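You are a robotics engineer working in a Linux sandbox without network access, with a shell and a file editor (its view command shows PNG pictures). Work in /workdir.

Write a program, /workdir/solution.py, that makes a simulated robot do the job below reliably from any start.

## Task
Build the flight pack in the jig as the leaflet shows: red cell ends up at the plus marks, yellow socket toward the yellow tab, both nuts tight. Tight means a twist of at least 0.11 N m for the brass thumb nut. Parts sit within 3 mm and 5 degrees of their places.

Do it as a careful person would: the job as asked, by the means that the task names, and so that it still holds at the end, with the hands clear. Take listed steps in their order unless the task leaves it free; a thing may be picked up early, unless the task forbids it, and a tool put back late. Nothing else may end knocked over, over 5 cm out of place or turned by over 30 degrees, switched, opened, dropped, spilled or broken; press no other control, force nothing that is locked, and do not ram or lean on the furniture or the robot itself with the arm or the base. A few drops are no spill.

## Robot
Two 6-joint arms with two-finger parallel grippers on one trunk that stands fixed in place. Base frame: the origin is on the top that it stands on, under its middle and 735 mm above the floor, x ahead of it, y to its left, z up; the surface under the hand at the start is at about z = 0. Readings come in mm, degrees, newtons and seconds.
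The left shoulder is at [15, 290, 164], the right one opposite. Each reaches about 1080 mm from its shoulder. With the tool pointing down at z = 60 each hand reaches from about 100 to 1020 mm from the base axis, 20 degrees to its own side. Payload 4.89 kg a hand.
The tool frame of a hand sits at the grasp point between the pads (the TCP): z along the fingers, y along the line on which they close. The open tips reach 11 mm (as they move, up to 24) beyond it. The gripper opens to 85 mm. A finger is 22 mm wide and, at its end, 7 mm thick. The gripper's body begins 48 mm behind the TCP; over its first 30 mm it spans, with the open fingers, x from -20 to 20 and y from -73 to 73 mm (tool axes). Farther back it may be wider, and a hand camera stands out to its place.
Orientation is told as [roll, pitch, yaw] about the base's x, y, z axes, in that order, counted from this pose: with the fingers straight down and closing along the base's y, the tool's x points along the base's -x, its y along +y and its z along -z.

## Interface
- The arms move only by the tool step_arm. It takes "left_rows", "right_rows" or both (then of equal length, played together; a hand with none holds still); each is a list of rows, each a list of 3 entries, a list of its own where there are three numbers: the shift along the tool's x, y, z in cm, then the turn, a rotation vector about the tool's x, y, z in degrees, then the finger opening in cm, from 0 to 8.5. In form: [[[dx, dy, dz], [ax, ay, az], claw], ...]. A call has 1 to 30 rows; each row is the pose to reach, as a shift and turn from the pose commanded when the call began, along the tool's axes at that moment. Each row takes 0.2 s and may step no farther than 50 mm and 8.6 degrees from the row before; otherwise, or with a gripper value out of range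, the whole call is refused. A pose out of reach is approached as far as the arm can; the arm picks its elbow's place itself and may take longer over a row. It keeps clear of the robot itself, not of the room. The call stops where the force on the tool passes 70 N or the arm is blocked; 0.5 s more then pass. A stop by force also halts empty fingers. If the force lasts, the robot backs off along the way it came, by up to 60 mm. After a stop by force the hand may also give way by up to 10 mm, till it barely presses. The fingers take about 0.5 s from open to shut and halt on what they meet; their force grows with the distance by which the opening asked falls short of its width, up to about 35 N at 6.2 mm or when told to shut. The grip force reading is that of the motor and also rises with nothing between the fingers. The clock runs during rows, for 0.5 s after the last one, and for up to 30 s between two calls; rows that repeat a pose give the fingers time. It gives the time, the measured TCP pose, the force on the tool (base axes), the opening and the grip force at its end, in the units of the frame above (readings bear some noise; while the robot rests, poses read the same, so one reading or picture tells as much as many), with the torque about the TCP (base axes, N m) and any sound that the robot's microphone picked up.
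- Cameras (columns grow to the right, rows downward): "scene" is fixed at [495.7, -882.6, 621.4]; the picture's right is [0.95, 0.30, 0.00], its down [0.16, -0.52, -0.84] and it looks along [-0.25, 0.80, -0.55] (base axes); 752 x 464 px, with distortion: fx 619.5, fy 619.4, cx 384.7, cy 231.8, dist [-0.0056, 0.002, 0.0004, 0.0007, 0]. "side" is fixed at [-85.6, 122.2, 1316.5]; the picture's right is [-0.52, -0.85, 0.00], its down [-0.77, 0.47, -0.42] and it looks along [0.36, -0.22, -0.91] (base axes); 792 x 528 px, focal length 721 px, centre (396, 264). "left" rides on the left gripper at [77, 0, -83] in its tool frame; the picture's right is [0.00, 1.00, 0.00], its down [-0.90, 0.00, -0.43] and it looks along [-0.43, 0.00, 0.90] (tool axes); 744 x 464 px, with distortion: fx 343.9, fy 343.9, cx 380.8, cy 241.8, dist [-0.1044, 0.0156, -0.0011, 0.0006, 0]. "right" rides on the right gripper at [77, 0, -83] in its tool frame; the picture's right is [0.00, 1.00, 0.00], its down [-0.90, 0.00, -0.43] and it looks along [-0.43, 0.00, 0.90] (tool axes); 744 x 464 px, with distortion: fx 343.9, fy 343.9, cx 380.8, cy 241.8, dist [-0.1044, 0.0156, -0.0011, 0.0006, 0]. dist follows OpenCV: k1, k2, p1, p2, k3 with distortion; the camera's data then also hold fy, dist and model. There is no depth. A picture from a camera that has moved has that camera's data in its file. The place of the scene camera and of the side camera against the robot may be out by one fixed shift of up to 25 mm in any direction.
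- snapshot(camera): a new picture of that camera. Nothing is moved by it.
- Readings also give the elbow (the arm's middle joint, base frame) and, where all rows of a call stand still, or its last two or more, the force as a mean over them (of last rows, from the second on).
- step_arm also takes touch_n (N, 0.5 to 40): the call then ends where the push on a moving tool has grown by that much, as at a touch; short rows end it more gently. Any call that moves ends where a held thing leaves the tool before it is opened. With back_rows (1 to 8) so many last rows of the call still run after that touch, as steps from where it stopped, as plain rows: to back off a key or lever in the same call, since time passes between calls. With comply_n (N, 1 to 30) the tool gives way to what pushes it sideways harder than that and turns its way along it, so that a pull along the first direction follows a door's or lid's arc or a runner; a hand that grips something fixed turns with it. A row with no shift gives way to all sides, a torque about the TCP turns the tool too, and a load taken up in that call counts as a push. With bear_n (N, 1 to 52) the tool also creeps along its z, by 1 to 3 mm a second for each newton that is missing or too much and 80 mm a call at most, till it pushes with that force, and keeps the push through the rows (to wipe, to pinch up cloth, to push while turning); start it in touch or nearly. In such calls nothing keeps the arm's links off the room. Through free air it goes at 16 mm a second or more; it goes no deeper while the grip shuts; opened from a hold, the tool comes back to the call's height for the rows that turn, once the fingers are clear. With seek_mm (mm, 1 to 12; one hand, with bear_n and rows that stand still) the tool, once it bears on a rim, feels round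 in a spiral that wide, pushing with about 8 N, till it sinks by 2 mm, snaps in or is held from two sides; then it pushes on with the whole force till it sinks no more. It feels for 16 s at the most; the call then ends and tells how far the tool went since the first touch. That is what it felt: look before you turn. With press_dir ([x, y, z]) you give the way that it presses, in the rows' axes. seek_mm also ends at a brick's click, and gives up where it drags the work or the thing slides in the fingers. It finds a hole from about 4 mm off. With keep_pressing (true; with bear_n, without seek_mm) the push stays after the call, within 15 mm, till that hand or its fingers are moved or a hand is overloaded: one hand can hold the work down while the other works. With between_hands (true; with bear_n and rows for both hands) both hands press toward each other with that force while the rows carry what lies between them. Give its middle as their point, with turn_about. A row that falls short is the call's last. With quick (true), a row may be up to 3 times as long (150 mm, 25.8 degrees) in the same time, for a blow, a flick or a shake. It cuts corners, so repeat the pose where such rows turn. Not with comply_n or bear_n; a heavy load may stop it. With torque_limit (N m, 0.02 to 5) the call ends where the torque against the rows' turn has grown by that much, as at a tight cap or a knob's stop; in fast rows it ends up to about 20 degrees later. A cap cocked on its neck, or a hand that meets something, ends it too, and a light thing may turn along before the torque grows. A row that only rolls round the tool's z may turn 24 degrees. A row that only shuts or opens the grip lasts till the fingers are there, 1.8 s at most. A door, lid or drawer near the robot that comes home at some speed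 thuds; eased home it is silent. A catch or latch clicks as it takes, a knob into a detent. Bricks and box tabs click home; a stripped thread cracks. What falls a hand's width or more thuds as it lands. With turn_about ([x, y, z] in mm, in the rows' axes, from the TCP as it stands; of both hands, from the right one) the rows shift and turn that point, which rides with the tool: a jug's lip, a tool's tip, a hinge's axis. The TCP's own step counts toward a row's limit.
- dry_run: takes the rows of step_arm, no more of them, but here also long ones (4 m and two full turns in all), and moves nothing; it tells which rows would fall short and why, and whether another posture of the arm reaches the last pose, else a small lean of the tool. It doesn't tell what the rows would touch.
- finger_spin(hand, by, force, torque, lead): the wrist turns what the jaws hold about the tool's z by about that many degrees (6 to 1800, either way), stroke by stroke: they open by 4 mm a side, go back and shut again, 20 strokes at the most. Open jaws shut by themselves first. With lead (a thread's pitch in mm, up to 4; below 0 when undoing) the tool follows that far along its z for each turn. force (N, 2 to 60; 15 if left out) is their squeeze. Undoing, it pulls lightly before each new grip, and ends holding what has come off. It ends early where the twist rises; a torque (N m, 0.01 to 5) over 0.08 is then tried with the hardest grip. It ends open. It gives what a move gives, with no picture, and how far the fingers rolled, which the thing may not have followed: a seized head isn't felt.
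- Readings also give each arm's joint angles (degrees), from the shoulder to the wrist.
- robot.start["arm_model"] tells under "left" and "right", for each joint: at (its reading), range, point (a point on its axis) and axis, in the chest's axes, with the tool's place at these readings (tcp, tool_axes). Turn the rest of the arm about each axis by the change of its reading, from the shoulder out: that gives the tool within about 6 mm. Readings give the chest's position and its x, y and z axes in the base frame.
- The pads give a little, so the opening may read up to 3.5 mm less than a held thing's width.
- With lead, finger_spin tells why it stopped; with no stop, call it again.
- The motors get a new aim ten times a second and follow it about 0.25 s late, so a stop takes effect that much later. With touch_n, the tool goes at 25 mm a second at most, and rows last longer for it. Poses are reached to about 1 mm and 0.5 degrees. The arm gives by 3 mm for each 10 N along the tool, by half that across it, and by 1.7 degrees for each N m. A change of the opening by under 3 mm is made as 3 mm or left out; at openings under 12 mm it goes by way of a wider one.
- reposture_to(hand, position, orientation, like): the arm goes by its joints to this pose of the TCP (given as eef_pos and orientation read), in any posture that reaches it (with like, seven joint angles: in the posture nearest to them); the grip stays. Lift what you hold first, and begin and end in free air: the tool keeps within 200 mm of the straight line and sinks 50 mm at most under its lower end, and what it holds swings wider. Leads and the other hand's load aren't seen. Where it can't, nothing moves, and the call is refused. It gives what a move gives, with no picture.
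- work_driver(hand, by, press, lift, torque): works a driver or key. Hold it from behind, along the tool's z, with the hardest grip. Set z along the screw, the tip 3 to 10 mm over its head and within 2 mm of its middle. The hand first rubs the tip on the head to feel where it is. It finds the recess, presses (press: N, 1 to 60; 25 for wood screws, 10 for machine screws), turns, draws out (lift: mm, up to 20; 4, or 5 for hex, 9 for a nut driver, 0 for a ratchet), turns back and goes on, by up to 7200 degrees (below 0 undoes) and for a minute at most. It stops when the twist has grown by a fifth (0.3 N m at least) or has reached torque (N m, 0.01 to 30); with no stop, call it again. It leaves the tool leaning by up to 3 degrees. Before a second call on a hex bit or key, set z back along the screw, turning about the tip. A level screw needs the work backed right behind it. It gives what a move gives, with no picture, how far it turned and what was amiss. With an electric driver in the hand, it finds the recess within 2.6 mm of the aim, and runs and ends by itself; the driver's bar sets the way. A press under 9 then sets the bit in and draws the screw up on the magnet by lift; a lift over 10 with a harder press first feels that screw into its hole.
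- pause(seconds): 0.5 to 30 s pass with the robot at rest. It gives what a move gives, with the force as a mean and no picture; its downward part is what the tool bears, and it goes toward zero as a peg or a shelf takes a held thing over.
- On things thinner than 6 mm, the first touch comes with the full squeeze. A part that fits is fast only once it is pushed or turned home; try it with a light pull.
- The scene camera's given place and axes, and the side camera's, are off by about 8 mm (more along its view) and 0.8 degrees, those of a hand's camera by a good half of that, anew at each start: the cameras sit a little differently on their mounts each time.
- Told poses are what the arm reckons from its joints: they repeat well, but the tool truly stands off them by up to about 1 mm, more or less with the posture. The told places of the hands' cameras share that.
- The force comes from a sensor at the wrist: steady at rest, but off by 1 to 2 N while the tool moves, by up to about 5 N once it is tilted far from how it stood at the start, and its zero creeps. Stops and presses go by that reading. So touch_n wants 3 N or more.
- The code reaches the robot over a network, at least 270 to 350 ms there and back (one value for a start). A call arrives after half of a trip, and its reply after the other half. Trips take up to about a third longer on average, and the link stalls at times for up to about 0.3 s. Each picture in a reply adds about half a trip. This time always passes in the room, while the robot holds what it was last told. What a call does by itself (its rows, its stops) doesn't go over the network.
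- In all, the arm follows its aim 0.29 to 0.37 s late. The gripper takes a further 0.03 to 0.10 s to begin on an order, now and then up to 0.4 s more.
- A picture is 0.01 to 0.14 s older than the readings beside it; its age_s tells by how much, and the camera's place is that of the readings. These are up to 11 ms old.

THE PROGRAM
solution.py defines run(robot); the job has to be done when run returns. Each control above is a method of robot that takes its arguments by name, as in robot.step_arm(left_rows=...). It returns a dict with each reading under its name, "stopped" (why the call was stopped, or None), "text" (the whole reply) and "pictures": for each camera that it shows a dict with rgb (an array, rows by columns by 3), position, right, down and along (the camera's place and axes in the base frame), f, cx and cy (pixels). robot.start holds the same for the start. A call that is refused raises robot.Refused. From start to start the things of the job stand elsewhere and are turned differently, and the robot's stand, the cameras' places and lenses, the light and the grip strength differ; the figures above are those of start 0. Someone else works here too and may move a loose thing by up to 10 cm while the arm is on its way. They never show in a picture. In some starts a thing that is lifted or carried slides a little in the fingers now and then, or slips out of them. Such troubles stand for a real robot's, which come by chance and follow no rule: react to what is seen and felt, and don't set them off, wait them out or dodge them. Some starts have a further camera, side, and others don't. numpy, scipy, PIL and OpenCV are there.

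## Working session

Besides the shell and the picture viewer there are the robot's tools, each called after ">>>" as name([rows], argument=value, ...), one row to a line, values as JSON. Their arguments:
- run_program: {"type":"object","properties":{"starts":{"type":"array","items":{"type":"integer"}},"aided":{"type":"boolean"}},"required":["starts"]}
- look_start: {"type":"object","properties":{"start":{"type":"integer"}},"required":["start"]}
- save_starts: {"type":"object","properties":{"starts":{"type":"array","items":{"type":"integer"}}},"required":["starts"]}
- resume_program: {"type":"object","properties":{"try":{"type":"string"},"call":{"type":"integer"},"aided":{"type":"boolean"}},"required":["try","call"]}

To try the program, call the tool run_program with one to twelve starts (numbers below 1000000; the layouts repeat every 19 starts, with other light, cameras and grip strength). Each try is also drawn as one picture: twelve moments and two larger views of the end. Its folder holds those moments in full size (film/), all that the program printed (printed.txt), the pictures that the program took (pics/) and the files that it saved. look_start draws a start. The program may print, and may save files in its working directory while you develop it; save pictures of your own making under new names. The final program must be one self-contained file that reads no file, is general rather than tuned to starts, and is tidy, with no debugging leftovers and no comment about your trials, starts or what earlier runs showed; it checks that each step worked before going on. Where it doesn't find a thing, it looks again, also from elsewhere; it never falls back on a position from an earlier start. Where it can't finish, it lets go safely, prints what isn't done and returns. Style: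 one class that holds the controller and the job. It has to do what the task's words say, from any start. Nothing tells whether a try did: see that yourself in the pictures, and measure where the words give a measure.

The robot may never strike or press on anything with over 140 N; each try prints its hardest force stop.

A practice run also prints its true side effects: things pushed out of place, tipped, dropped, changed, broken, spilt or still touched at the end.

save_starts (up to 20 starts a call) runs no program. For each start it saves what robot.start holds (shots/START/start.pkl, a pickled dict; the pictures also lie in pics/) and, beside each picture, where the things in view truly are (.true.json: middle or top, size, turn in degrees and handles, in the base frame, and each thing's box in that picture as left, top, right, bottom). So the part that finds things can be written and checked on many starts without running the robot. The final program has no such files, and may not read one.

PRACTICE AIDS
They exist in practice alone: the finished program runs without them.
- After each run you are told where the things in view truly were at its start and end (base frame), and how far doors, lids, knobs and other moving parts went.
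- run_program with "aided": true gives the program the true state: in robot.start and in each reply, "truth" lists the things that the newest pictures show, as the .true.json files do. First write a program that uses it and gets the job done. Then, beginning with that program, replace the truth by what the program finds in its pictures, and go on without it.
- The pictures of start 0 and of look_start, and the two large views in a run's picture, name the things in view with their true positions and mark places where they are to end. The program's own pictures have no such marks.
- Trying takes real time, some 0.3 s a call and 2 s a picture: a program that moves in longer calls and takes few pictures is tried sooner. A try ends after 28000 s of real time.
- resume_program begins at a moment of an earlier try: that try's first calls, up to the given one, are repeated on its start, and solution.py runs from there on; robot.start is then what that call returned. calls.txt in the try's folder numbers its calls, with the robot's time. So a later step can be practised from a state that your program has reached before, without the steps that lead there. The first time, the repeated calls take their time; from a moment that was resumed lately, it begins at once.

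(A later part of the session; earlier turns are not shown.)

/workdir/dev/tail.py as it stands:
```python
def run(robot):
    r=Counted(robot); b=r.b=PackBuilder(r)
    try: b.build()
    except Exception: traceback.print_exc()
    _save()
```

```bash
cd /workdir && wc -l src/*.py dev/common.py dev/tail.py && cat src/a.py src/b.py
```

```text
  218 src/a.py
  252 src/b.py
  294 src/c.py
   87 src/d.py
  380 src/e.py
   31 dev/common.py
    5 dev/tail.py
 1267 total
"""Build the flight pack in its jig, with two arms and their hand cameras.

Lengths are in mm and angles in degrees. Poses are 4 x 4 matrices in the base frame. A part's own
frame has its origin under its middle, z up, and x toward its yellow mark, tab, socket or window.
"""
from collections import namedtuple
from functools import lru_cache
from itertools import product
from types import SimpleNamespace

import cv2
import numpy as np
from numpy.linalg import inv, norm
from scipy.optimize import least_squares
from scipy.spatial import ConvexHull, cKDTree
from scipy.spatial.transform import Rotation


# ---------------------------------------------------------------------------------------- geometry

def frame(x=0.0, y=0.0, z=0.0, roll=0.0, pitch=0.0, yaw=0.0):
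    pose = np.eye(4)
    pose[:3, :3] = Rotation.from_euler("xyz", [roll, pitch, yaw], degrees=True).as_matrix()
    pose[:3, 3] = x, y, z
    return pose


def carry(pose, points):
    """Points of the pose's own frame, told in the frame in which the pose is given."""
    return np.asarray(points, float) @ pose[:3, :3].T + pose[:3, 3]


def nudge(pose, step, hinge=None):
    """The pose shifted by step[:3] and turned by step[3:], along and about the axes of the hinge.

    Without a hinge these are the base's axes, through the pose's origin.
    """
    hinge = frame(*pose[:3, 3]) if hinge is None else hinge
    move = frame(*step[:3])
    move[:3, :3] = Rotation.from_rotvec(step[3:], degrees=True).as_matrix()
    return hinge @ move @ inv(hinge) @ pose


def rotation_vector(matrix):
    return Rotation.from_matrix(matrix[:3, :3]).as_rotvec(degrees=True)


def difference(start, end):
    """The step with which nudge takes start to end."""
    return np.r_[end[:3, 3] - start[:3, 3], rotation_vector(end[:3, :3] @ start[:3, :3].T)]


def yaw_of(pose):
    return np.degrees(np.arctan2(pose[1, 0], pose[0, 0]))


def tilt_of(pose):
    return np.degrees(np.arccos(np.clip(pose[2, 2], -1, 1)))


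def at_height(pose, z):
    return frame(z=z - pose[2, 3]) @ pose


def circle(diameter, x=0.0, y=0.0, corners=24):
    angle = np.linspace(0, 2 * np.pi, corners, endpoint=False)
    return np.c_[np.cos(angle), np.sin(angle)] * diameter / 2 * (1 + 3.3 / corners ** 2) + (x, y)


def oblong(length, width, radius=0.0, x=0.0, y=0.0):
    angle = np.radians([a + b for a in (0, 90, 180, 270) for b in (0, 30, 60, 90)])
    corners = np.repeat([(1, 1), (-1, 1), (-1, -1), (1, -1)], 4, axis=0)
    inner = corners * (length / 2 - radius, width / 2 - radius)
    return inner + radius * np.c_[np.cos(angle), np.sin(angle)] + (x, y)


def level(outline, z):
    return np.c_[outline, np.full(len(outline), z)]


def mark(outline, z):
    """A flat outline on a part: it shows in pictures and hides nothing."""
    return SimpleNamespace(corners=level(outline, z), planes=None)


def solid(corners):
    """A convex piece of a part: its outline shows in pictures and it hides what is behind it."""
    corners = np.array(corners, float)
    planes = np.unique(ConvexHull(corners).equations.round(5), axis=0)
    return SimpleNamespace(corners=corners, planes=planes)


def prism(outline, bottom, top):
    return solid(np.r_[level(outline, bottom), level(outline, top)])


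def turned(*profile, at=(0, 0)):
    """A round solid, by its diameter at several heights."""
    return solid(np.concatenate([level(circle(diameter, *at), z) for diameter, z in profile]))


def hides(piece, eye, points):
    """Which of the points the solid piece hides from the eye; all in the piece's frame."""
    near = piece.planes[:, :3] @ eye + piece.planes[:, 3] + 0.15
    far = points @ piece.planes[:, :3].T + piece.planes[:, 3] + 0.15
    crossing = near / np.where(near == far, 1e-9, near - far)
    enters = np.where((near > 0) & (far <= 0), crossing, 0).max(axis=1)
    leaves = np.where((near <= 0) & (far > 0), crossing, 1).min(axis=1)
    return (enters < leaves) & ~((near > 0) & (far > 0)).any(axis=1)


# --------------------------------------------------------------------------------------- the parts

PLUS_POCKETS = [(-23.2, -11.6), (0.0, 11.6), (23.2, -11.6)]
MINUS_POCKETS = [(-23.2, 11.6), (0.0, -11.6), (23.2, 11.6)]
STUDS = [(-43.6, 0.0), (43.6, 0.0)]
RINGS = list(product((-52.0, 0.0, 52.0), (-30.0, 30.0)))
JIG_TOP, STAND_TOP = 12.0, 5.0
POCKET_FLOOR, BLOCK_TOP, FLANGE_TOP, STUD_TOP = 5.0, 28.0, 11.0, 98.0
CELL_LENGTH, COVER_HEIGHT = 70.0, 75.0
FENCE = [(0, JIG_TOP), (7.9, JIG_TOP), (7.9, JIG_TOP + 10), (2, JIG_TOP + 10), (0, JIG_TOP + 8)]

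SHAPES = {
    "jig": [
        prism(oblong(189, 109, 5), JIG_TOP - 1, JIG_TOP),
        mark(oblong(12, 16, x=74.2), JIG_TOP),
        *[mark(circle(9, x, y, 12), JIG_TOP + 0.5) for x in (-82.05, 82.05) for y in (-43.05, 43.05)],
        *[solid([(x, side * (28.13 + out), z) for x in (-58.55, 58.55) for out, z in FENCE])
          for side in (-1, 1)],
        *[solid([(side * (55.66 + out), y, z) for y in ends for out, z in FENCE])
          for side, ends in ((-1, (-28, 28)), (1, (-28, -8.6)), (1, (8.6, 28)))]],
    "carrier": [
        prism(oblong(110, 55, 3), 0, FLANGE_TOP),
        prism(oblong(104, 49, 2), FLANGE_TOP, BLOCK_TOP),
        prism(oblong(10, 12, 1, x=61), 0, 10),
        *[mark(circle(22, *place), BLOCK_TOP) for place in PLUS_POCKETS + MINUS_POCKETS],
        *[turned((5, BLOCK_TOP), (5, STUD_TOP - 1.6), (2.5, STUD_TOP), at=place) for place in STUDS]],
    "plus": [turned((19.5, 0), (20.7, 0.6), (20.7, 59.8)), turned((21.3, 59.8), (21.3, 68.2), (19.5, 69)),
             mark(circle(8.3, corners=12), 69.7)],
    "minus": [turned((19.5, 1), (21.3, 1.8), (21.3, 10.2)), turned((20.7, 10.2), (20.7, 69.4), (19.5, 70)),
              mark(circle(19.4), 70)],
    "board": [
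        prism(oblong(100.5, 46, 3), 0, 2),
        prism(oblong(25.7, 13.4, 1.5, x=14), 2, 15),
        *[mark(circle(3.4, x, corners=12), 15) for x in (9, 19)],
        *[mark(circle(6.15, *place, 12), 2) for place in STUDS]],
    "cover": [
        prism(oblong(110, 55, 3), 0, COVER_HEIGHT),
        mark(oblong(110, 55, 3), COVER_HEIGHT),
        mark(oblong(28.8, 16.8, x=14), COVER_HEIGHT),
        *[mark(circle(6.5, *place, 12), COVER_HEIGHT) for place in STUDS]],
    "nut": [prism(circle(17), 0, 18), mark(circle(17), 18), mark(circle(5.4, corners=12), 18)],
    "stand": [
        prism(oblong(150, 100, 5), 0, STAND_TOP),
        *[prism(circle(28.5, *place), STAND_TOP, 23) for place in RINGS]],
    "leaflet": [solid([(x, y, z) for y in (-210, 210)
                       for x, z in ((0, 0), (173, 259), (193, 259), (193, 0))])],
    "trunk": [prism(circle(90), 0, 95), prism(oblong(150, 56, 5), 90, 106)],
}


@lru_cache(maxsize=None)
def skin(kind):
    """Points all over the solid pieces of a part, a few mm apart."""
    spacing = 10.0 if kind == "leaflet" else 3.0
    points = []
    for piece in SHAPES[kind]:
        if piece.planes is None:
            continue
        for a, b, c in piece.corners[ConvexHull(piece.corners).simplices]:
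            count = int(max(norm(a - b), norm(b - c), norm(c - a)) / spacing) + 2
            u, v = np.tril_indices(count)
            points.append(a + (np.outer(u, b - a) + np.outer(v, c - b)) / (count - 1))
    points = np.concatenate(points)
    return points[np.unique((points / spacing).round(), axis=0, return_index=True)[1]]


# --------------------------------------------------------------------------------------- the robot

SIDE = {"left": 1, "right": -1}
DOWN = frame(pitch=180)                             # the tool with its fingers straight down
CAMERA_MOUNT = frame(77, 0, -82.8, roll=-25.48, yaw=90)
WRIST_BACK, WRIST_ASIDE = 242.0, 127.0              # wrist: behind the TCP, beside the arm's plane
WRIST_LENGTH = 100.0                                # from the wrist to the forearm's end
TWIST_LIMIT = 168.0
PAD_DEPTH = 6.0                                     # parts are held this far from the finger tips


def finger_reach(opening):
    """How far the finger tips stand beyond the TCP."""
    return np.interp(opening, (0, 14, 21, 35, 49, 55, 70, 85),
                     (23.7, 24.1, 23.9, 22.9, 20.8, 20.0, 16.2, 10.7))


def gripper_boxes(opening):
    """The hand as boxes in the tool frame, each as its x, y and z range; the fingers come first."""
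    gap, tip = opening / 2, finger_reach(opening)
    finger = [((-11, 11), (gap, gap + 7.5), (tip - 7, tip)),
              ((-11, 11), (gap, gap + 13.5), (tip - 38, tip - 7)),
              ((-14, 14), (gap + 2, min(gap + 33, 74)), (tip - 70, tip - 38)),
              ((-20, 20), (gap + 2, 74), (-80, -48))]
    mirrored = [(xs, (-ys[1], -ys[0]), zs) for xs, ys, zs in finger]
    body = [((-20, 20), (-45, 45), (-80, -48)), ((-57, 40), (-74, 74), (-125, -80)),
            ((60, 100), (-16, 16), (-118, -80)), ((-60, 60), (-60, 60), (-300, -125))]
    return np.array(finger + mirrored + body, float)


def underside(pose, boxes):
    """The height of the lowest corner of the boxes of a tool at this pose."""
    return pose[2, 3] + (boxes * pose[2, :3, None]).min(axis=2).sum(axis=1).min()


def clearance(pose, boxes, points):
    """How near the boxes of a tool at this pose come to the points, up to 30 mm."""
    local = carry(inv(pose), points)
    low, high = boxes[:, :, 0], boxes[:, :, 1]
    local = local[((local > low.min(axis=0) - 30) & (local < high.max(axis=0) + 30)).all(axis=1), None]
    return norm(np.maximum(np.maximum(low - local, local - high), 0), axis=2).min(initial=30.0)


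# ------------------------------------------------------------------------------------------ seeing

def project(view, points):
    """The pixels at which a view shows these points."""
    x, y, depth = carry(inv(view.camera), points).T
    x, y = x / np.maximum(depth, 1), y / np.maximum(depth, 1)
    k1, k2, p1, p2, k3 = view.lens["dist"]
    r2 = np.minimum(x * x + y * y, 2.5)
    gain = 1 + r2 * (k1 + r2 * (k2 + r2 * k3))
    u = x * gain + 2 * p1 * x * y + p2 * (r2 + 2 * x * x)
    v = y * gain + 2 * p2 * x * y + p1 * (r2 + 2 * y * y)
    return np.c_[view.lens["f"] * u + view.lens["cx"], view.lens["fy"] * v + view.lens["cy"]]


def sample(image, pixels):
    """The image's values at an array of pixels; zero outside of it."""
    pixels = np.clip(pixels, -9, 9999).astype(np.float32)
    if pixels.ndim == 2:
        return cv2.remap(image, pixels[None], None, cv2.INTER_LINEAR)[0]
    return cv2.remap(image, pixels, None, cv2.INTER_LINEAR)


def set_mount(view, mount):
    """Put the view's camera on its hand and note which pixels the fingers leave free."""
    view.camera = view.tool @ mount
    view.free = np.zeros(view.image.shape[:2], np.float32)
    view.free[6:-24, 6:-6] = 1
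    for ranges in gripper_boxes(view.opening)[:8]:
        pixels = project(view, carry(view.tool, list(product(*(ranges + (-1.2, 1.2))))))
        cv2.fillConvexPoly(view.free, cv2.convexHull(pixels.astype(np.int32)), 0)


def table_colour(views):
    """The colour that the bare table has in these views of one camera."""
    table = level(list(product(range(150, 500, 10), range(-350, 350, 10))), 0)
    colours = []
    for view in views:
        pixels = project(view, table)
        colours.append(sample(view.image, pixels)[sample(view.free, pixels) == 1])
    colours = np.concatenate(colours)
    brightness = np.median(colours.mean(axis=1))
    usable = (colours.max(axis=1) < 252) & (colours.mean(axis=1) > 0.7 * brightness)
    colours = colours[usable] if usable.sum() > 100 else colours
    return brightness * np.median(colours / colours.mean(axis=1, keepdims=True), axis=0)


def ramp(values, none, full):
    return np.clip((values - none) / (full - none), 0, 1)


def colour_maps(image, table):
    """How much each pixel looks like each of the parts' colours, judged against the table's."""
    r, g, b = np.moveaxis(np.log((image + 6) / (table + 6)).astype(np.float32), 2, 0)
    warm, cool, light = r - g, b - g, np.maximum(np.maximum(r, g), b)
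    maps = {
        "orange": ramp(warm, 0.15, 0.35) * ramp(cool, 0.0, -0.15),
        "red": ramp(warm, 0.25, 0.55) * ramp(cool + 0.25 * warm, -0.2, 0.0),
        "green": ramp(warm, -0.15, -0.35) * ramp(cool, 0.3, 0.15),
        "blue": ramp(cool - warm, 0.4, 0.7) * ramp(cool, 0.15, 0.3),
        "yellow": ramp(cool, -0.15, -0.45) * ramp(warm, 0.5, 0.35) * ramp(warm, -0.2, -0.05),
        "dark": ramp(light, -0.35, -0.75),
        "pale": ramp(cool, 0.04, 0.12) * ramp(light, -0.6, -0.4) * ramp(cool - warm, 0.6, 0.4)}
    maps["cell"] = np.maximum(maps["green"], maps["red"])
    maps["brass"] = np.maximum(maps["yellow"], ramp(np.minimum(r, g), 0.12, 0.3))
    return maps


def patch(length, width, x=0.0, y=0.0, hole=(0, 0)):
    """Points that fill an oblong, leaving out a smaller oblong in its middle."""
    points = np.array(list(product(np.arange(-length / 2, length / 2 + 0.1, 1.0),
                                   np.arange(-width / 2, width / 2 + 0.1, 1.0))))
    return points[(2 * abs(points) >= hole).any(axis=1)] + (x, y)


def disc(diameter, hole=0.0):
    points = patch(diameter, diameter)
    return points[(2 * norm(points, axis=1) <= diameter) & (2 * norm(points, axis=1) >= hole)]


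# What each thing looks like from above: (colour, height, weight, where in its own frame).
LOOKS = {
    "jig": [("blue", 21, 0.8, patch(124, 70, hole=(114, 60))), ("blue", 12, -1.0, patch(84, 30)),
            ("blue", 12, -0.5, patch(186, 106, hole=(156, 92))), ("yellow", 12, 0.3, patch(8, 12, 74))],
    "leaflet": [("orange", 53, 0.4, patch(16, 36, 35, 99)), ("orange", 37, 0.4, patch(12, 54, 25, -102)),
                ("orange", 121, 0.1, patch(12, 24, 81, 49)), ("pale", 12, 0.4, patch(8, 400, 8)),
                ("pale", 0, -0.4, patch(8, 400, -12))],
    "stand": [("blue", 5, 1.0, patch(144, 94)), ("blue", 5, -1.0, patch(176, 126, hole=(160, 110)))],
    "carrier": [("dark", 26, 0.8, patch(100, 46)), ("dark", 26, -0.8, patch(140, 86, hole=(120, 66))),
                ("yellow", 8, 0.3, patch(6, 8, 61))],
    "cover": [("orange", 75, 0.5, patch(106, 52, hole=(64, 22))), ("orange", 3, 0.5, patch(106, 52, hole=(86, 32))),
              ("orange", 75, -0.5, patch(130, 76, hole=(114, 60))), ("orange", 3, -0.5, patch(130, 76, hole=(114, 60))),
              ("dark", 75, 0.3, patch(24, 14, 14)), ("dark", 75, -0.3, patch(24, 14, -14))],
    "board": [("green", 2, 0.8, patch(96, 42, hole=(64, 22))), ("yellow", 14, 0.4, patch(20, 10, 14)),
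              ("green", 2, -0.8, patch(124, 70, hole=(108, 54)))],
    "upright": [("cell", 28, 0.35, disc(14)), ("cell", 44, 0.35, disc(14)), ("cell", 60, 0.4, disc(14)),
                ("cell", 52, -0.6, disc(44, 30))],
    "lying": [("green", 12, 0.7, patch(52, 14, -5)), ("red", 12, 0.4, patch(6, 14, 30)),
              ("cell", 12, -0.8, patch(96, 46, hole=(80, 30)))],
    "nut": [("brass", 14, 0.7, disc(14, 6)), ("yellow", 11, 0.4, disc(12)), ("brass", 11, -1.0, disc(44, 28))],
}
GRID = 3.0


def plan_views(views, area):
    """A function that gives the mean of a colour over the views on the level plane at a height."""
    xs, ys = np.meshgrid(np.arange(*area[0], GRID), np.arange(*area[1], GRID))

    @lru_cache(maxsize=None)
    def plan(colour, z):
        total, count = 0.0, 0.0
        for view in views:
            lens = view.lens
            to_camera = (inv(view.camera) @ frame(xs[0, 0], ys[0, 0], z))[:3, [0, 1, 3]] * (GRID, GRID, 1)
            matrix = np.array([(lens["f"], 0, lens["cx"]), (0, lens["fy"], lens["cy"]), (0, 0, 1)])
            pixels = cv2.initUndistortRectifyMap(matrix, np.array(lens["dist"], float), inv(to_camera),
                                                 np.eye(3), xs.shape[::-1], cv2.CV_32FC2)[0]
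            free = sample(view.free, pixels)
            total, count = total + free * sample(view.colours[colour], pixels), count + free
        return total / np.maximum(count, min(2, len(views)))

    plan.places = np.stack([xs, ys], axis=2)
    return plan


def search(plan, look, yaws, allowed):
    """The places where a look fits best, as (score, pose on the table), the best one first."""
    scores = []
    for yaw in yaws:
        score = 0.0
        for colour, z, weight, points in LOOKS[look]:
            cells = (points @ frame(yaw=yaw)[:2, :2].T / GRID).round().astype(int)
            half = abs(cells).max()
            kernel = np.zeros((2 * half + 1, 2 * half + 1), np.float32)
            np.add.at(kernel, (cells[:, 1] + half, cells[:, 0] + half), weight / len(cells))
            score = score + cv2.filter2D(plan(colour, z), -1, kernel, borderType=cv2.BORDER_CONSTANT)
        scores.append(score)
    best = np.max(scores, axis=0) * allowed
    peaks = np.argwhere((best == cv2.dilate(best, np.ones((9, 9)))) & (best > 0.35))
    turn = np.argmax(scores, axis=0)
    found = [(best[i, j], frame(*plan.places[i, j], yaw=yaws[turn[i, j]])) for i, j in peaks]
    return sorted(found, key=lambda entry: -entry[0])


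def outline(view, kind, pose, others):
    """Points along the edges that the view shows of a part, in its frame, and their normals."""
    points, ahead = [], []
    for piece in SHAPES[kind]:
        pixels = project(view, carry(pose, piece.corners))
        ring = cv2.convexHull(pixels.astype(np.float32), returnPoints=False)[:, 0]
        lengths = np.minimum(norm(pixels[np.roll(ring, -1)] - pixels[ring], axis=1), 600)
        travelled = np.r_[0, np.cumsum(lengths)]
        stations = np.arange(1.0, travelled[-1] - 0.1, 2.5)
        corners = piece.corners[np.r_[ring, ring[0]]]
        for result, shift in ((points, 0.0), (ahead, 0.05)):
            result.append(np.stack([np.interp(stations + shift, travelled, c) for c in corners.T], 1))
    points, ahead = np.concatenate(points), np.concatenate(ahead)
    placed = carry(pose, points)
    pixels = project(view, placed)
    along = project(view, carry(pose, ahead)) - pixels
    seen = sample(view.free, pixels) == 1
    for other_kind, other_pose in [(kind, pose)] + [(other.kind, other.pose) for other in others]:
        local = carry(inv(other_pose) @ pose, points)
        eye = carry(inv(other_pose), view.camera[:3, 3])
        for piece in SHAPES[other_kind]:
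            if piece.planes is not None and seen.any():
                seen[seen] = ~hides(piece, eye, local[seen])
    normals = np.c_[along[:, 1], -along[:, 0]] / (norm(along, axis=1, keepdims=True) + 1e-12)
    return points[seen], normals[seen]


def edge_profiles(view, pixels, normals, reach):
    """How clear an edge there is, from 0 to 1, at half-pixel steps along each normal."""
    steps = np.arange(-reach - 1, reach + 1.1, 0.5)
    colours = sample(view.image, pixels[:, None] + normals[:, None] * steps[:, None])
    change = norm(colours[:, 4:] - colours[:, :-4], axis=2)
    return change / (change + 8 + 0.12 * colours[:, 2:-2].mean(axis=2))


def crests(profiles):
    """The profiles with all but their peaks set to zero."""
    inner = profiles[:, 1:-1]
    return np.pad(inner * ((inner >= profiles[:, 2:]) & (inner > profiles[:, :-2])), ((0, 0), (1, 1)))


def nearest_edges(profiles):
    """For each profile the offset of its nearest clear edge, in pixels, and whether it has one."""
    offsets = (np.arange(profiles.shape[1]) - profiles.shape[1] // 2) / 2
    peaks = crests(profiles)
    index = (peaks * np.exp(-(offsets / offsets[-1]) ** 2)).argmax(axis=1).clip(1, len(offsets) - 2)
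    rows = np.arange(len(index))
    before, top, after = (profiles[rows, index + shift] for shift in (-1, 0, 1))
    fine = np.clip((before - after) / (2 * (before - 2 * top + after) - 1e-9), -1, 1) / 2
    return offsets[index] + fine, peaks[rows, index] > 0.28


def edge_evidence(views, kind, pose, others, hinge, reach):
    """Edge profiles across a part's outline in all views, and how a nudge moves the outline."""
    profiles, slopes = [np.zeros((0, 4 * reach + 1))], [np.zeros((0, 6))]
    for view in views:
        points, normals = outline(view, kind, pose, others)
        if len(points):
            points = carry(pose, points)
            pixels = project(view, points)
            slope = np.stack([((project(view, points + 0.1 * axis) - pixels) * normals).sum(axis=1)
                              for axis in np.eye(3)], axis=1) / 0.1
            slope = slope @ hinge[:3, :3]
            slopes.append(np.c_[slope, np.radians(np.cross(carry(inv(hinge), points), slope))])
            profiles.append(edge_profiles(view, pixels, normals, reach))
    return np.concatenate(profiles), np.concatenate(slopes)


def fit(views, kind, pose, span, others=(), hinge=None):
    """Lay a part's outline on the edges in the views.

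    span tells how far the pose may be out, as the six numbers of a nudge about the hinge. Gives
    the pose and the share of the outline that then lies on an edge.
    """
    span, hinge = np.asarray(span, float), frame(*pose[:3, 3]) if hinge is None else hinge
    profiles, slopes = edge_evidence(views, kind, pose, others, hinge, 30)
    if len(slopes) < 20:
        return pose, 0.0
    random = np.random.default_rng(0)
    some = random.permutation(len(slopes))[:500]
    peaks, total = crests(profiles[some]).astype(np.float32), np.zeros(6)
    spread = np.sqrt(((slopes * span) ** 2).sum(axis=1).mean())
    for scale in (1.0, 0.3, 0.1):
        blur = np.clip(0.25 * scale * spread, 1.5, 6)
        soft = cv2.GaussianBlur(peaks, (0, 1), blur)
        trials = np.r_[[total], total + random.uniform(-1, 1, (2500, 6)) * span * scale]
        index = (2 * trials @ slopes[some].T + 60.5).astype(int).clip(0, 120)
        total = trials[soft[np.arange(len(some)), index].sum(axis=1).argmax()]
    pose = nudge(pose, total, hinge)
    prior = np.diag(1 / (span / 2 + 1e-4) ** 2)
    for reach in (4, 3, 2):
        profiles, slopes = edge_evidence(views, kind, pose, others, hinge, reach)
        if len(slopes) < 20:
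            return pose, 0.0
        offsets, found = nearest_edges(profiles)
        step = np.zeros(6)
        for _ in range(6):
            weights = found / (1 + ((offsets - slopes @ step) / (0.3 * reach)) ** 2) ** 2
            weighted = slopes.T * weights * min(1, 60 / len(slopes))
            step = np.linalg.solve(weighted @ slopes + prior, weighted @ offsets - prior @ total)
        pose, total = nudge(pose, step, hinge), total + step
    return pose, np.mean(found & (abs(offsets - slopes @ step) < 0.9))


def best(fits):
    """Of several fits the one with the greatest share."""
    return max(fits, key=lambda result: result[1])
```

```bash
cd /workdir && cat src/c.py src/d.py
```

```text
# ------------------------------------------------------------------------------------ the controller

ARM_SCATTER = np.diag(np.square((0.3, 0.3, 0.3, 0.15, 0.15, 0.15)))
TRAVEL_HEIGHT = 126.0       # the hand and its load pass over the table at least this high
SURVEY = [(290, 130, 20, 0), (330, 260, 15, 18), (470, 270, 10, 20), (460, 80, 10, 0)]
CALIBRATION = [(-135, -20, 50, 220), (-65, 0, -20, 150), (0, -50, 0, 220), (65, 0, 20, 150),
               (135, -20, -50, 190)]
TABLE = ((45, 760), (-640, 640))
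SWEEP_OFFSETS = (0, -45, 45, -80)

# What to look for: the kinds, how many there are of them, and their looks with the turns to try.
ALL_ROUND, CELLS = range(0, 360, 6), ("plus", "minus")
SEARCHES = [(("leaflet",), 1, {"leaflet": range(-42, 43, 3)}), (("stand",), 1, {"stand": range(0, 180, 6)}),
            (("carrier",), 1, {"carrier": ALL_ROUND}), (("cover",), 1, {"cover": ALL_ROUND}),
            (("board",), 1, {"board": ALL_ROUND}), (CELLS, 6, {"upright": [0], "lying": ALL_ROUND}),
            (("nut",), 2, {"nut": [0]})]

# How each part is held: its width there, how far along its x, and the height of the finger tips.
HOLDS = {"carrier": (49.0, 0.0, 13.5), "plus": (21.0, 0.0, 56.0), "minus": (21.0, 0.0, 60.0),
         "board": (13.4, 14.0, 5.0), "cover": (55.0, 0.0, 45.0), "nut": (17.0, 0.0, 9.5)}
ROUND = ("plus", "minus", "nut")
LEANS, STEEP_LEANS = (0, 12, -12, 24, -24), (45, -45, 60, -60, 70, -70)
THREAD_PITCH, NUT_TWIST, LEAST_TWIST = 0.8, 0.16, 0.125

# The leaflet's steps: the part, its seat on the carrier, how far above the seat it first meets the
# pack, and how far above it the push ends, because of the next cells or because the thread begins.
Step = namedtuple("Step", "kind place entry rest")
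CELL_TOP, COVER_TOP = POCKET_FLOOR + CELL_LENGTH, FLANGE_TOP + COVER_HEIGHT
STEPS = [
    Step("carrier", (0, 0, 0), 10, 0),
    *[Step("plus", (*PLUS_POCKETS[i], POCKET_FLOOR), BLOCK_TOP - POCKET_FLOOR, 0) for i in (1, 0, 2)],
    *[Step("minus", (*place, POCKET_FLOOR), BLOCK_TOP - POCKET_FLOOR, 11) for place in MINUS_POCKETS],
    Step("board", (0, 0, CELL_TOP), STUD_TOP - CELL_TOP, 0),
    Step("cover", (0, 0, FLANGE_TOP), STUD_TOP - FLANGE_TOP, 0),
    *[Step("nut", (*place, COVER_TOP), STUD_TOP - COVER_TOP, 4.5) for place in STUDS]]
NAMES = {"plus": "red-up cell", "minus": "red-down cell"}


def name(kind):
    return NAMES.get(kind, kind)


def stands(part):
    return tilt_of(part.pose) < 45


def thing(kind, pose, fitted=False):
    return SimpleNamespace(kind=kind, pose=pose, fitted=fitted)


class PackBuilder:
    """Finds the parts, and fits them one by one in the leaflet's order."""

    def __init__(self, robot):
        self.robot = robot
        self.state = robot.start
        self.base = {hand: np.array(robot.start["arm_model"][hand]["point"][0][:2]) for hand in SIDE}
        self.aim = {hand: self.tool(hand) for hand in SIDE}
        self.doubt = {hand: ARM_SCATTER.copy() for hand in SIDE}
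        self.miss = np.zeros(6)
        self.opening = {hand: 85.0 for hand in SIDE}
        self.mount = {hand: CAMERA_MOUNT for hand in SIDE}
        self.table = {}
        self.load = {hand: None for hand in SIDE}
        self.things = [thing("trunk", frame(), True)]
        self.jig = None

    # ------------------------------------------------------------------------------------ moving

    def tool(self, hand):
        """Where the tool is measured to be."""
        return frame(*self.state[hand + "_eef_pos"], *self.state[hand + "_orientation"]) @ DOWN

    def posture(self, hand, pose):
        """A tool pose as the arm sees it: heading, wrist radius, height, two leans and twist."""
        x, y = pose[:2, 3] - WRIST_BACK * pose[:2, 2] - self.base[hand]
        radius = max(np.hypot(x, y), WRIST_ASIDE)
        heading = np.degrees(np.arctan2(y, x) + SIDE[hand] * np.arcsin(WRIST_ASIDE / radius))
        turned = Rotation.from_matrix((frame(yaw=-heading) @ pose @ DOWN)[:3, :3])
        return np.r_[heading, radius, pose[2, 3], turned.as_euler("YXZ", degrees=True)]

    def posed(self, hand, posture):
        """The tool pose that belongs to a posture."""
        heading, radius, z, pitch, roll, twist = posture
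        pose = frame(yaw=heading) @ frame(roll=roll, pitch=pitch) @ frame(yaw=twist) @ DOWN
        bearing = np.radians(heading) - SIDE[hand] * np.arcsin(WRIST_ASIDE / radius)
        wrist = self.base[hand] + radius * np.array([np.cos(bearing), np.sin(bearing)])
        pose[:3, 3] = *(wrist + WRIST_BACK * pose[:2, 2]), z
        return pose

    def arc(self, hand, start, goal, shares):
        """Poses on the way round the arm's base from start to goal."""
        first, last = self.posture(hand, start), self.posture(hand, goal)
        return [self.posed(hand, first + share * (last - first)) for share in shares]

    def rows(self, hand, poses):
        steps = [inv(self.aim[hand]) @ pose for pose in poses]
        return {hand + "_rows": [[(step[:3, 3] / 10).tolist(), rotation_vector(step).tolist(),
                                  float(self.opening[hand]) / 10] for step in steps]}

    def play(self, hand, poses, **options):
        """Run the poses as one call. Gives the reason why it stopped, if it did."""
        self.state = self.robot.step_arm(**self.rows(hand, poses), **options)
        self.note('played', hand)
        if self.state["stopped"]:
            self.resume(hand)
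        else:
            self.track(hand, poses[-1])
        return self.state["stopped"]

    def resume(self, hand):
        """Take the measured pose for the commanded one, after the robot has changed that itself."""
        self.aim[hand], self.doubt[hand] = self.tool(hand), ARM_SCATTER.copy()

    def track(self, hand, aim):
        """Keep up with the commanded pose, from which rows count, by a Kalman filter."""
        way = (aim - self.aim[hand])[:3, 3]
        lever = np.eye(6)
        lever[:3, 3:] = np.radians(np.cross(np.eye(3), way)).T
        doubt = lever @ self.doubt[hand] @ lever.T + ARM_SCATTER * 0.01
        gain = doubt @ inv(doubt + ARM_SCATTER) * (norm(way) > 2)
        self.miss = difference(aim, self.tool(hand))
        self.aim[hand], self.doubt[hand] = nudge(aim, gain @ self.miss), doubt - gain @ doubt

    def glide(self, hand, way):
        """Follow a way through free air; way gives the poses for shares from 0 to 1."""
        poses = way(np.linspace(0, 1, 21))
        steps = np.array([difference(a, b) for a, b in zip(poses, poses[1:])])
        stride = 32.0 if self.load[hand] else 45.0
        count = 30 * max(norm(steps[:, :3], axis=1).max() / stride, norm(steps[:, 3:], axis=1).max() / 8)
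        legs = int(count / 28) + 1
        eased = np.linspace(0, 1, int(count / legs) + 2)[1:]
        eased = np.r_[eased ** 2 * (3 - 2 * eased), 1]
        for leg in range(legs):
            if self.play(hand, way((leg + eased) / legs)):
                raise RuntimeError(f"the {hand} hand was stopped: {self.state['stopped']}")
        if norm(self.miss[:3]) > 6 or norm(self.miss[3:]) > 2:
            self.resume(hand)
            raise RuntimeError(f"the {hand} hand did not get to its place")

    def shift(self, hand, goal):
        """Go straight to a pose through free air."""
        start = self.aim[hand]
        self.glide(hand, lambda shares: [nudge(start, share * difference(start, goal)) for share in shares])

    def feel(self, hand, goal, force=5.0):
        """Go straight toward a pose till something is touched. Gives how far short that ends."""
        start, doubt = self.aim[hand], self.doubt[hand]
        way = difference(start, goal)
        count = int(np.clip(norm(way[:3]) / 3, 2, 29))
        stopped = self.play(hand, [nudge(start, way * (i + 1) / count) for i in range(count)], touch_n=force)
        short = (goal - self.tool(hand))[:3, 3] @ way[:3] / norm(way[:3])
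        if stopped:
            self.aim[hand] = nudge(start, way * (1 - short / norm(way[:3])))
            self.doubt[hand] = doubt + ARM_SCATTER * 0.2
        self.note('feel', hand, float(short), stopped and stopped[:70], self.state[hand + '_ft_force'], self.state[hand + '_ft_torque'], difference(self.aim[hand], self.tool(hand)))
        return short

    def set_fingers(self, hand, opening):
        self.opening[hand] = opening
        self.play(hand, [self.aim[hand]] * 3)

    def in_reach(self, hand, goal):
        """Whether the arm can go round to above the goal and down to it."""
        way = self.arc(hand, self.lifted(hand, self.aim[hand]), self.lifted(hand, goal), np.linspace(0, 1, 9))
        return "fall short" not in self.robot.dry_run(**self.rows(hand, way + [goal]))["text"]

    def boxes(self, hand):
        """The hand and what it holds, as boxes in the tool frame."""
        boxes = gripper_boxes(self.opening[hand])
        if self.load[hand]:
            points = carry(self.load[hand].grip, skin(self.load[hand].kind))
            boxes = np.r_[boxes, [np.c_[points.min(axis=0), points.max(axis=0)]]]
        return boxes

    def lifted(self, hand, pose):
        """The pose, raised if need be till the hand and its load pass over all that stands about."""
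        return frame(z=max(0.0, TRAVEL_HEIGHT - underside(pose, self.boxes(hand)))) @ pose

    def rise(self, hand, least=0.0):
        """Go straight up, out of the reach of the things on the table."""
        goal = self.lifted(hand, frame(z=least) @ self.aim[hand])
        if goal[2, 3] > self.aim[hand][2, 3] + 2:
            self.shift(hand, goal)

    def travel(self, hand, goal):
        """Rise, go round to above the goal, clear of the leaflet, and come down to it."""
        boxes = self.boxes(hand)
        leaflet = self.points([other for other in self.things if other.kind == "leaflet"])
        start, end = self.lifted(hand, self.aim[hand]), self.lifted(hand, goal)
        for height in range(150, 400, 40):
            between = self.arc(hand, start, end, np.linspace(0.1, 0.9, 9))
            if all(clearance(pose, boxes, leaflet) > 15 for pose in between):
                break
            start, end = (at_height(pose, max(pose[2, 3], height)) for pose in (start, end))
        self.rise(hand, start[2, 3] - self.aim[hand][2, 3])
        self.glide(hand, lambda shares: [self.lifted(hand, pose) for pose in self.arc(hand, start, end, shares)])
        if end[2, 3] > goal[2, 3] + 2:
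            self.shift(hand, goal)

    def points(self, things):
        return np.concatenate([np.zeros((0, 3))] + [carry(one.pose, skin(one.kind)) for one in things])

    def shoulder_is_clear(self, hand, heading):
        """Whether the shoulder, which swings low, passes the carrier's studs up to this heading."""
        for part in self.things:
            if part.kind == "carrier":
                studs = carry(part.pose, level(STUDS, 0))[:, :2] - self.base[hand]
                x, y = (studs @ frame(yaw=heading)[:2, :2]).T
                if ((np.hypot(x, y) < 250) & (x < 85) & (SIDE[hand] * y < 0)).any():
                    return False
        return True

    def park(self, hand):
        """Fold the arm up high and, once it is known what stands beside it, out to its side."""
        heading = self.posture(hand, self.aim[hand])[0]
        if any(part.kind == "carrier" for part in self.things):
            headings = SIDE[hand] * np.arange(20, -25, -5)
            heading = next((one for one in headings if self.shoulder_is_clear(hand, one)), heading)
        goal = self.posed(hand, (heading, 330, 560, 0, 0, 0))
        if norm(difference(self.aim[hand], goal)) > 10:
            self.travel(hand, goal)

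    def take_over(self, hand):
        """Get the other arm out of this one's way."""
        self.park("left" if hand == "right" else "right")

    # ----------------------------------------------------------------------------------- looking

    def view(self, hand):
        picture = self.robot.snapshot(camera=hand)["pictures"][hand]
        view = SimpleNamespace(
            hand=hand, tool=self.tool(hand), opening=self.state[hand + "_opening"],
            lens={key: picture[key] for key in ("f", "fy", "cx", "cy", "dist")},
            image=cv2.GaussianBlur(picture["rgb"].astype(np.float32), (0, 0), 0.6))
        set_mount(view, self.mount[hand])
        return view

    def paint(self, views):
        for view in views:
            view.colours = colour_maps(view.image, self.table[view.hand])
        return views

    def sweep(self, hand, offset=0):
        """Views from high up over this hand's half of the table."""
        self.take_over(hand)
        side, views = SIDE[hand], []
        for x, y, back, outward in SURVEY:
            self.travel(hand, frame(x + offset, side * (y - abs(offset)), 330, side * outward, back) @ DOWN)
            views.append(self.view(hand))
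        self.table.setdefault(hand, table_colour(views))
        return self.paint(views)

    def find_jig(self, views):
        for _, pose in search(plan_views(views, TABLE), "jig", range(0, 360, 5), 1)[:3]:
            pose, share = best(fit([view], "jig", pose, (15, 15, 22, 0, 0, 5)) for view in views)
            if share > 0.7:
                return thing("jig", at_height(pose, 0), True)
        return None

    def calibrate(self, hand, views):
        """Work out how the camera sits on the hand, from these views and more all round the jig."""
        self.take_over(hand)
        views, sightings = list(views), []
        for twist, x, y, z in CALIBRATION:
            above = frame(*self.jig.pose[:2, 3], z) @ DOWN
            self.travel(hand, self.posed(hand, np.r_[self.posture(hand, above)[:5], twist]) @ frame(x, y))
            views.append(self.view(hand))
        for view in views:
            pose, share = fit([view], "jig", self.jig.pose, (20, 20, 22, 0, 0, 3))
            pose, share = fit([view], "jig", pose, (3, 3, 3, 2, 2, 1))
            slopes = edge_evidence([view], "jig", pose, (), frame(*pose[:3, 3]), 2)[1]
            if share > 0.6 and len(slopes) > 150:
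                arm = np.array((1, 1, 1, 0.1, 0.1, 0.1)) * (0.3 + 0.004 * norm((view.tool - pose)[:2, 3]))
                doubt = inv(slopes.T @ slopes) + np.diag(arm ** 2)
                sightings.append((view.tool, inv(view.camera) @ pose, np.linalg.cholesky(inv(doubt)).T))
        if len(sightings) < 5:
            raise RuntimeError(f"the {hand} camera does not see the jig well")

        def misfit(guess):
            mount, jig = CAMERA_MOUNT @ frame(*guess[:6]), frame(*guess[6:8], yaw=guess[8])
            return np.concatenate([guess[:6] / (10, 10, 10, 1, 1, 1)] + [
                weights @ difference(jig, tool @ mount @ seen) for tool, seen, weights in sightings])

        start = np.r_[np.zeros(6), self.jig.pose[:2, 3], yaw_of(self.jig.pose)]
        found = least_squares(misfit, start, loss="soft_l1", f_scale=2.0).x
        self.mount[hand] = CAMERA_MOUNT @ frame(*found[:6])
        self.jig.pose = frame(*found[6:8], yaw=found[8])
        self.note('cal', hand, found, len(sightings), misfit(found).std())
        for view in views:
            set_mount(view, self.mount[hand])
        return self.paint(views)

    def vacant(self, places, things):
        """Which of the places on the table none of these things stands on."""
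        free = np.ones(places.shape[:-1], bool)
        for one in things:
            corners = carry(one.pose, np.concatenate([piece.corners for piece in SHAPES[one.kind]]))
            edges = ConvexHull(corners[:, :2]).equations
            free &= (places @ edges[:, :2].T + edges[:, 2]).max(axis=-1) > 4
        return free

    def floor_at(self, pose):
        """The height of what a part at this place stands on."""
        for kind, top in (("stand", STAND_TOP), ("jig", JIG_TOP)):
            if not self.vacant(pose[None, :2, 3], [one for one in self.things if one.kind == kind])[0]:
                return top
        return 0.0

    def polarity(self, views, pose):
        """The kind of a standing cell, by whether the views show its upper end red."""
        pixels = [project(view, carry(pose, level(circle(15), CELL_LENGTH - 1))) for view in views]
        free = np.array([sample(view.free, at) for view, at in zip(views, pixels)])
        red = np.array([sample(view.colours["red"], at) for view, at in zip(views, pixels)])
        self.note('red', float((free * red).sum() / max(free.sum(), 1)), float(free.sum()))
        return "plus" if (free * red).sum() > 0.3 * free.sum() else "minus"

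    def identify(self, views, look, place):
        """The thing that a look found at this place, and the share of its outline that shows."""
        kind, rest, turn = look, frame(), 0 if look in ("upright", "nut") else 6
        if look == "leaflet":
            return thing(kind, fit(views, kind, place, (8, 15, 0, 0, 0, 5), self.things)[0]), 1.0
        if look == "upright":
            rest = frame(z=self.floor_at(place))
            kind = self.polarity(views, place @ rest)
        elif look == "lying":
            kind, rest = "plus", frame(-CELL_LENGTH / 2, 0, 10.5, pitch=90)
        pose, share = best(fit(views, kind, place @ frame(yaw=yaw) @ rest, (8, 8, 0, 0, 0, turn), self.things,
                               frame(*place[:3, 3])) for yaw in {-1.5 * turn, 0, 1.5 * turn})
        self.note('identify', look, kind, pose[:3, 3], yaw_of(pose), share)
        return thing(kind, pose), share

    def lacking(self, kind):
        """Whether fewer things like this are known than there are."""
        kinds, total, _ = next(entry for entry in SEARCHES if kind in entry[0])
        return sum(one.kind in kinds for one in self.things) < total

    def discover(self, views):
        """Find all that is not yet part of the pack. Tells whether nothing is lacking."""
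        self.things = [one for one in self.things if one.fitted]
        plan = plan_views(views, TABLE)
        for kinds, total, looks in SEARCHES:
            under = "stand" if kinds == CELLS else None
            free = self.vacant(plan.places, [one for one in self.things if one.kind != under])
            places = [(score, look, place) for look, yaws in looks.items() if self.lacking(kinds[0])
                      for score, place in search(plan, look, yaws, free)]
            places = sorted(places, key=lambda entry: -entry[0])[:2 * total + 1]
            self.note('score', [(look, round(float(score), 2)) for score, look, _ in places])
            candidates = [self.identify(views, look, place) for _, look, place in places]
            for found, share in sorted(candidates, key=lambda entry: -entry[1]):
                middle = carry(found.pose, skin(found.kind)).mean(axis=0)[None, :2]
                if share > 0.5 and self.lacking(found.kind) \
                        and self.vacant(middle, [one for one in self.things if one.kind != under])[0]:
                    self.things.append(found)
        self.note('discovered', views)
        return not any(self.lacking(kinds[0]) for kinds, _, _ in SEARCHES)

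    def look_round(self, offset):
        return [view for hand in SIDE for view in self.sweep(hand, offset)]

    def survey(self):
        """Find the jig, calibrate both cameras on it and find the parts."""
        for hand in SIDE:
            self.rise(hand, max(0, 350 - self.aim[hand][2, 3]))
        views = []
        for offset in SWEEP_OFFSETS:
            views += self.look_round(offset)
            self.jig = self.find_jig(views)
            if self.jig:
                break
        else:
            raise RuntimeError("the jig is not in sight")
        views = [view for hand in ("right", "left")
                 for view in self.calibrate(hand, [view for view in views if view.hand == hand])]
        self.things = [thing("trunk", frame(), True), self.jig]
        for offset in SWEEP_OFFSETS[1:]:
            if self.discover(views):
                break
            views += self.look_round(offset)
```

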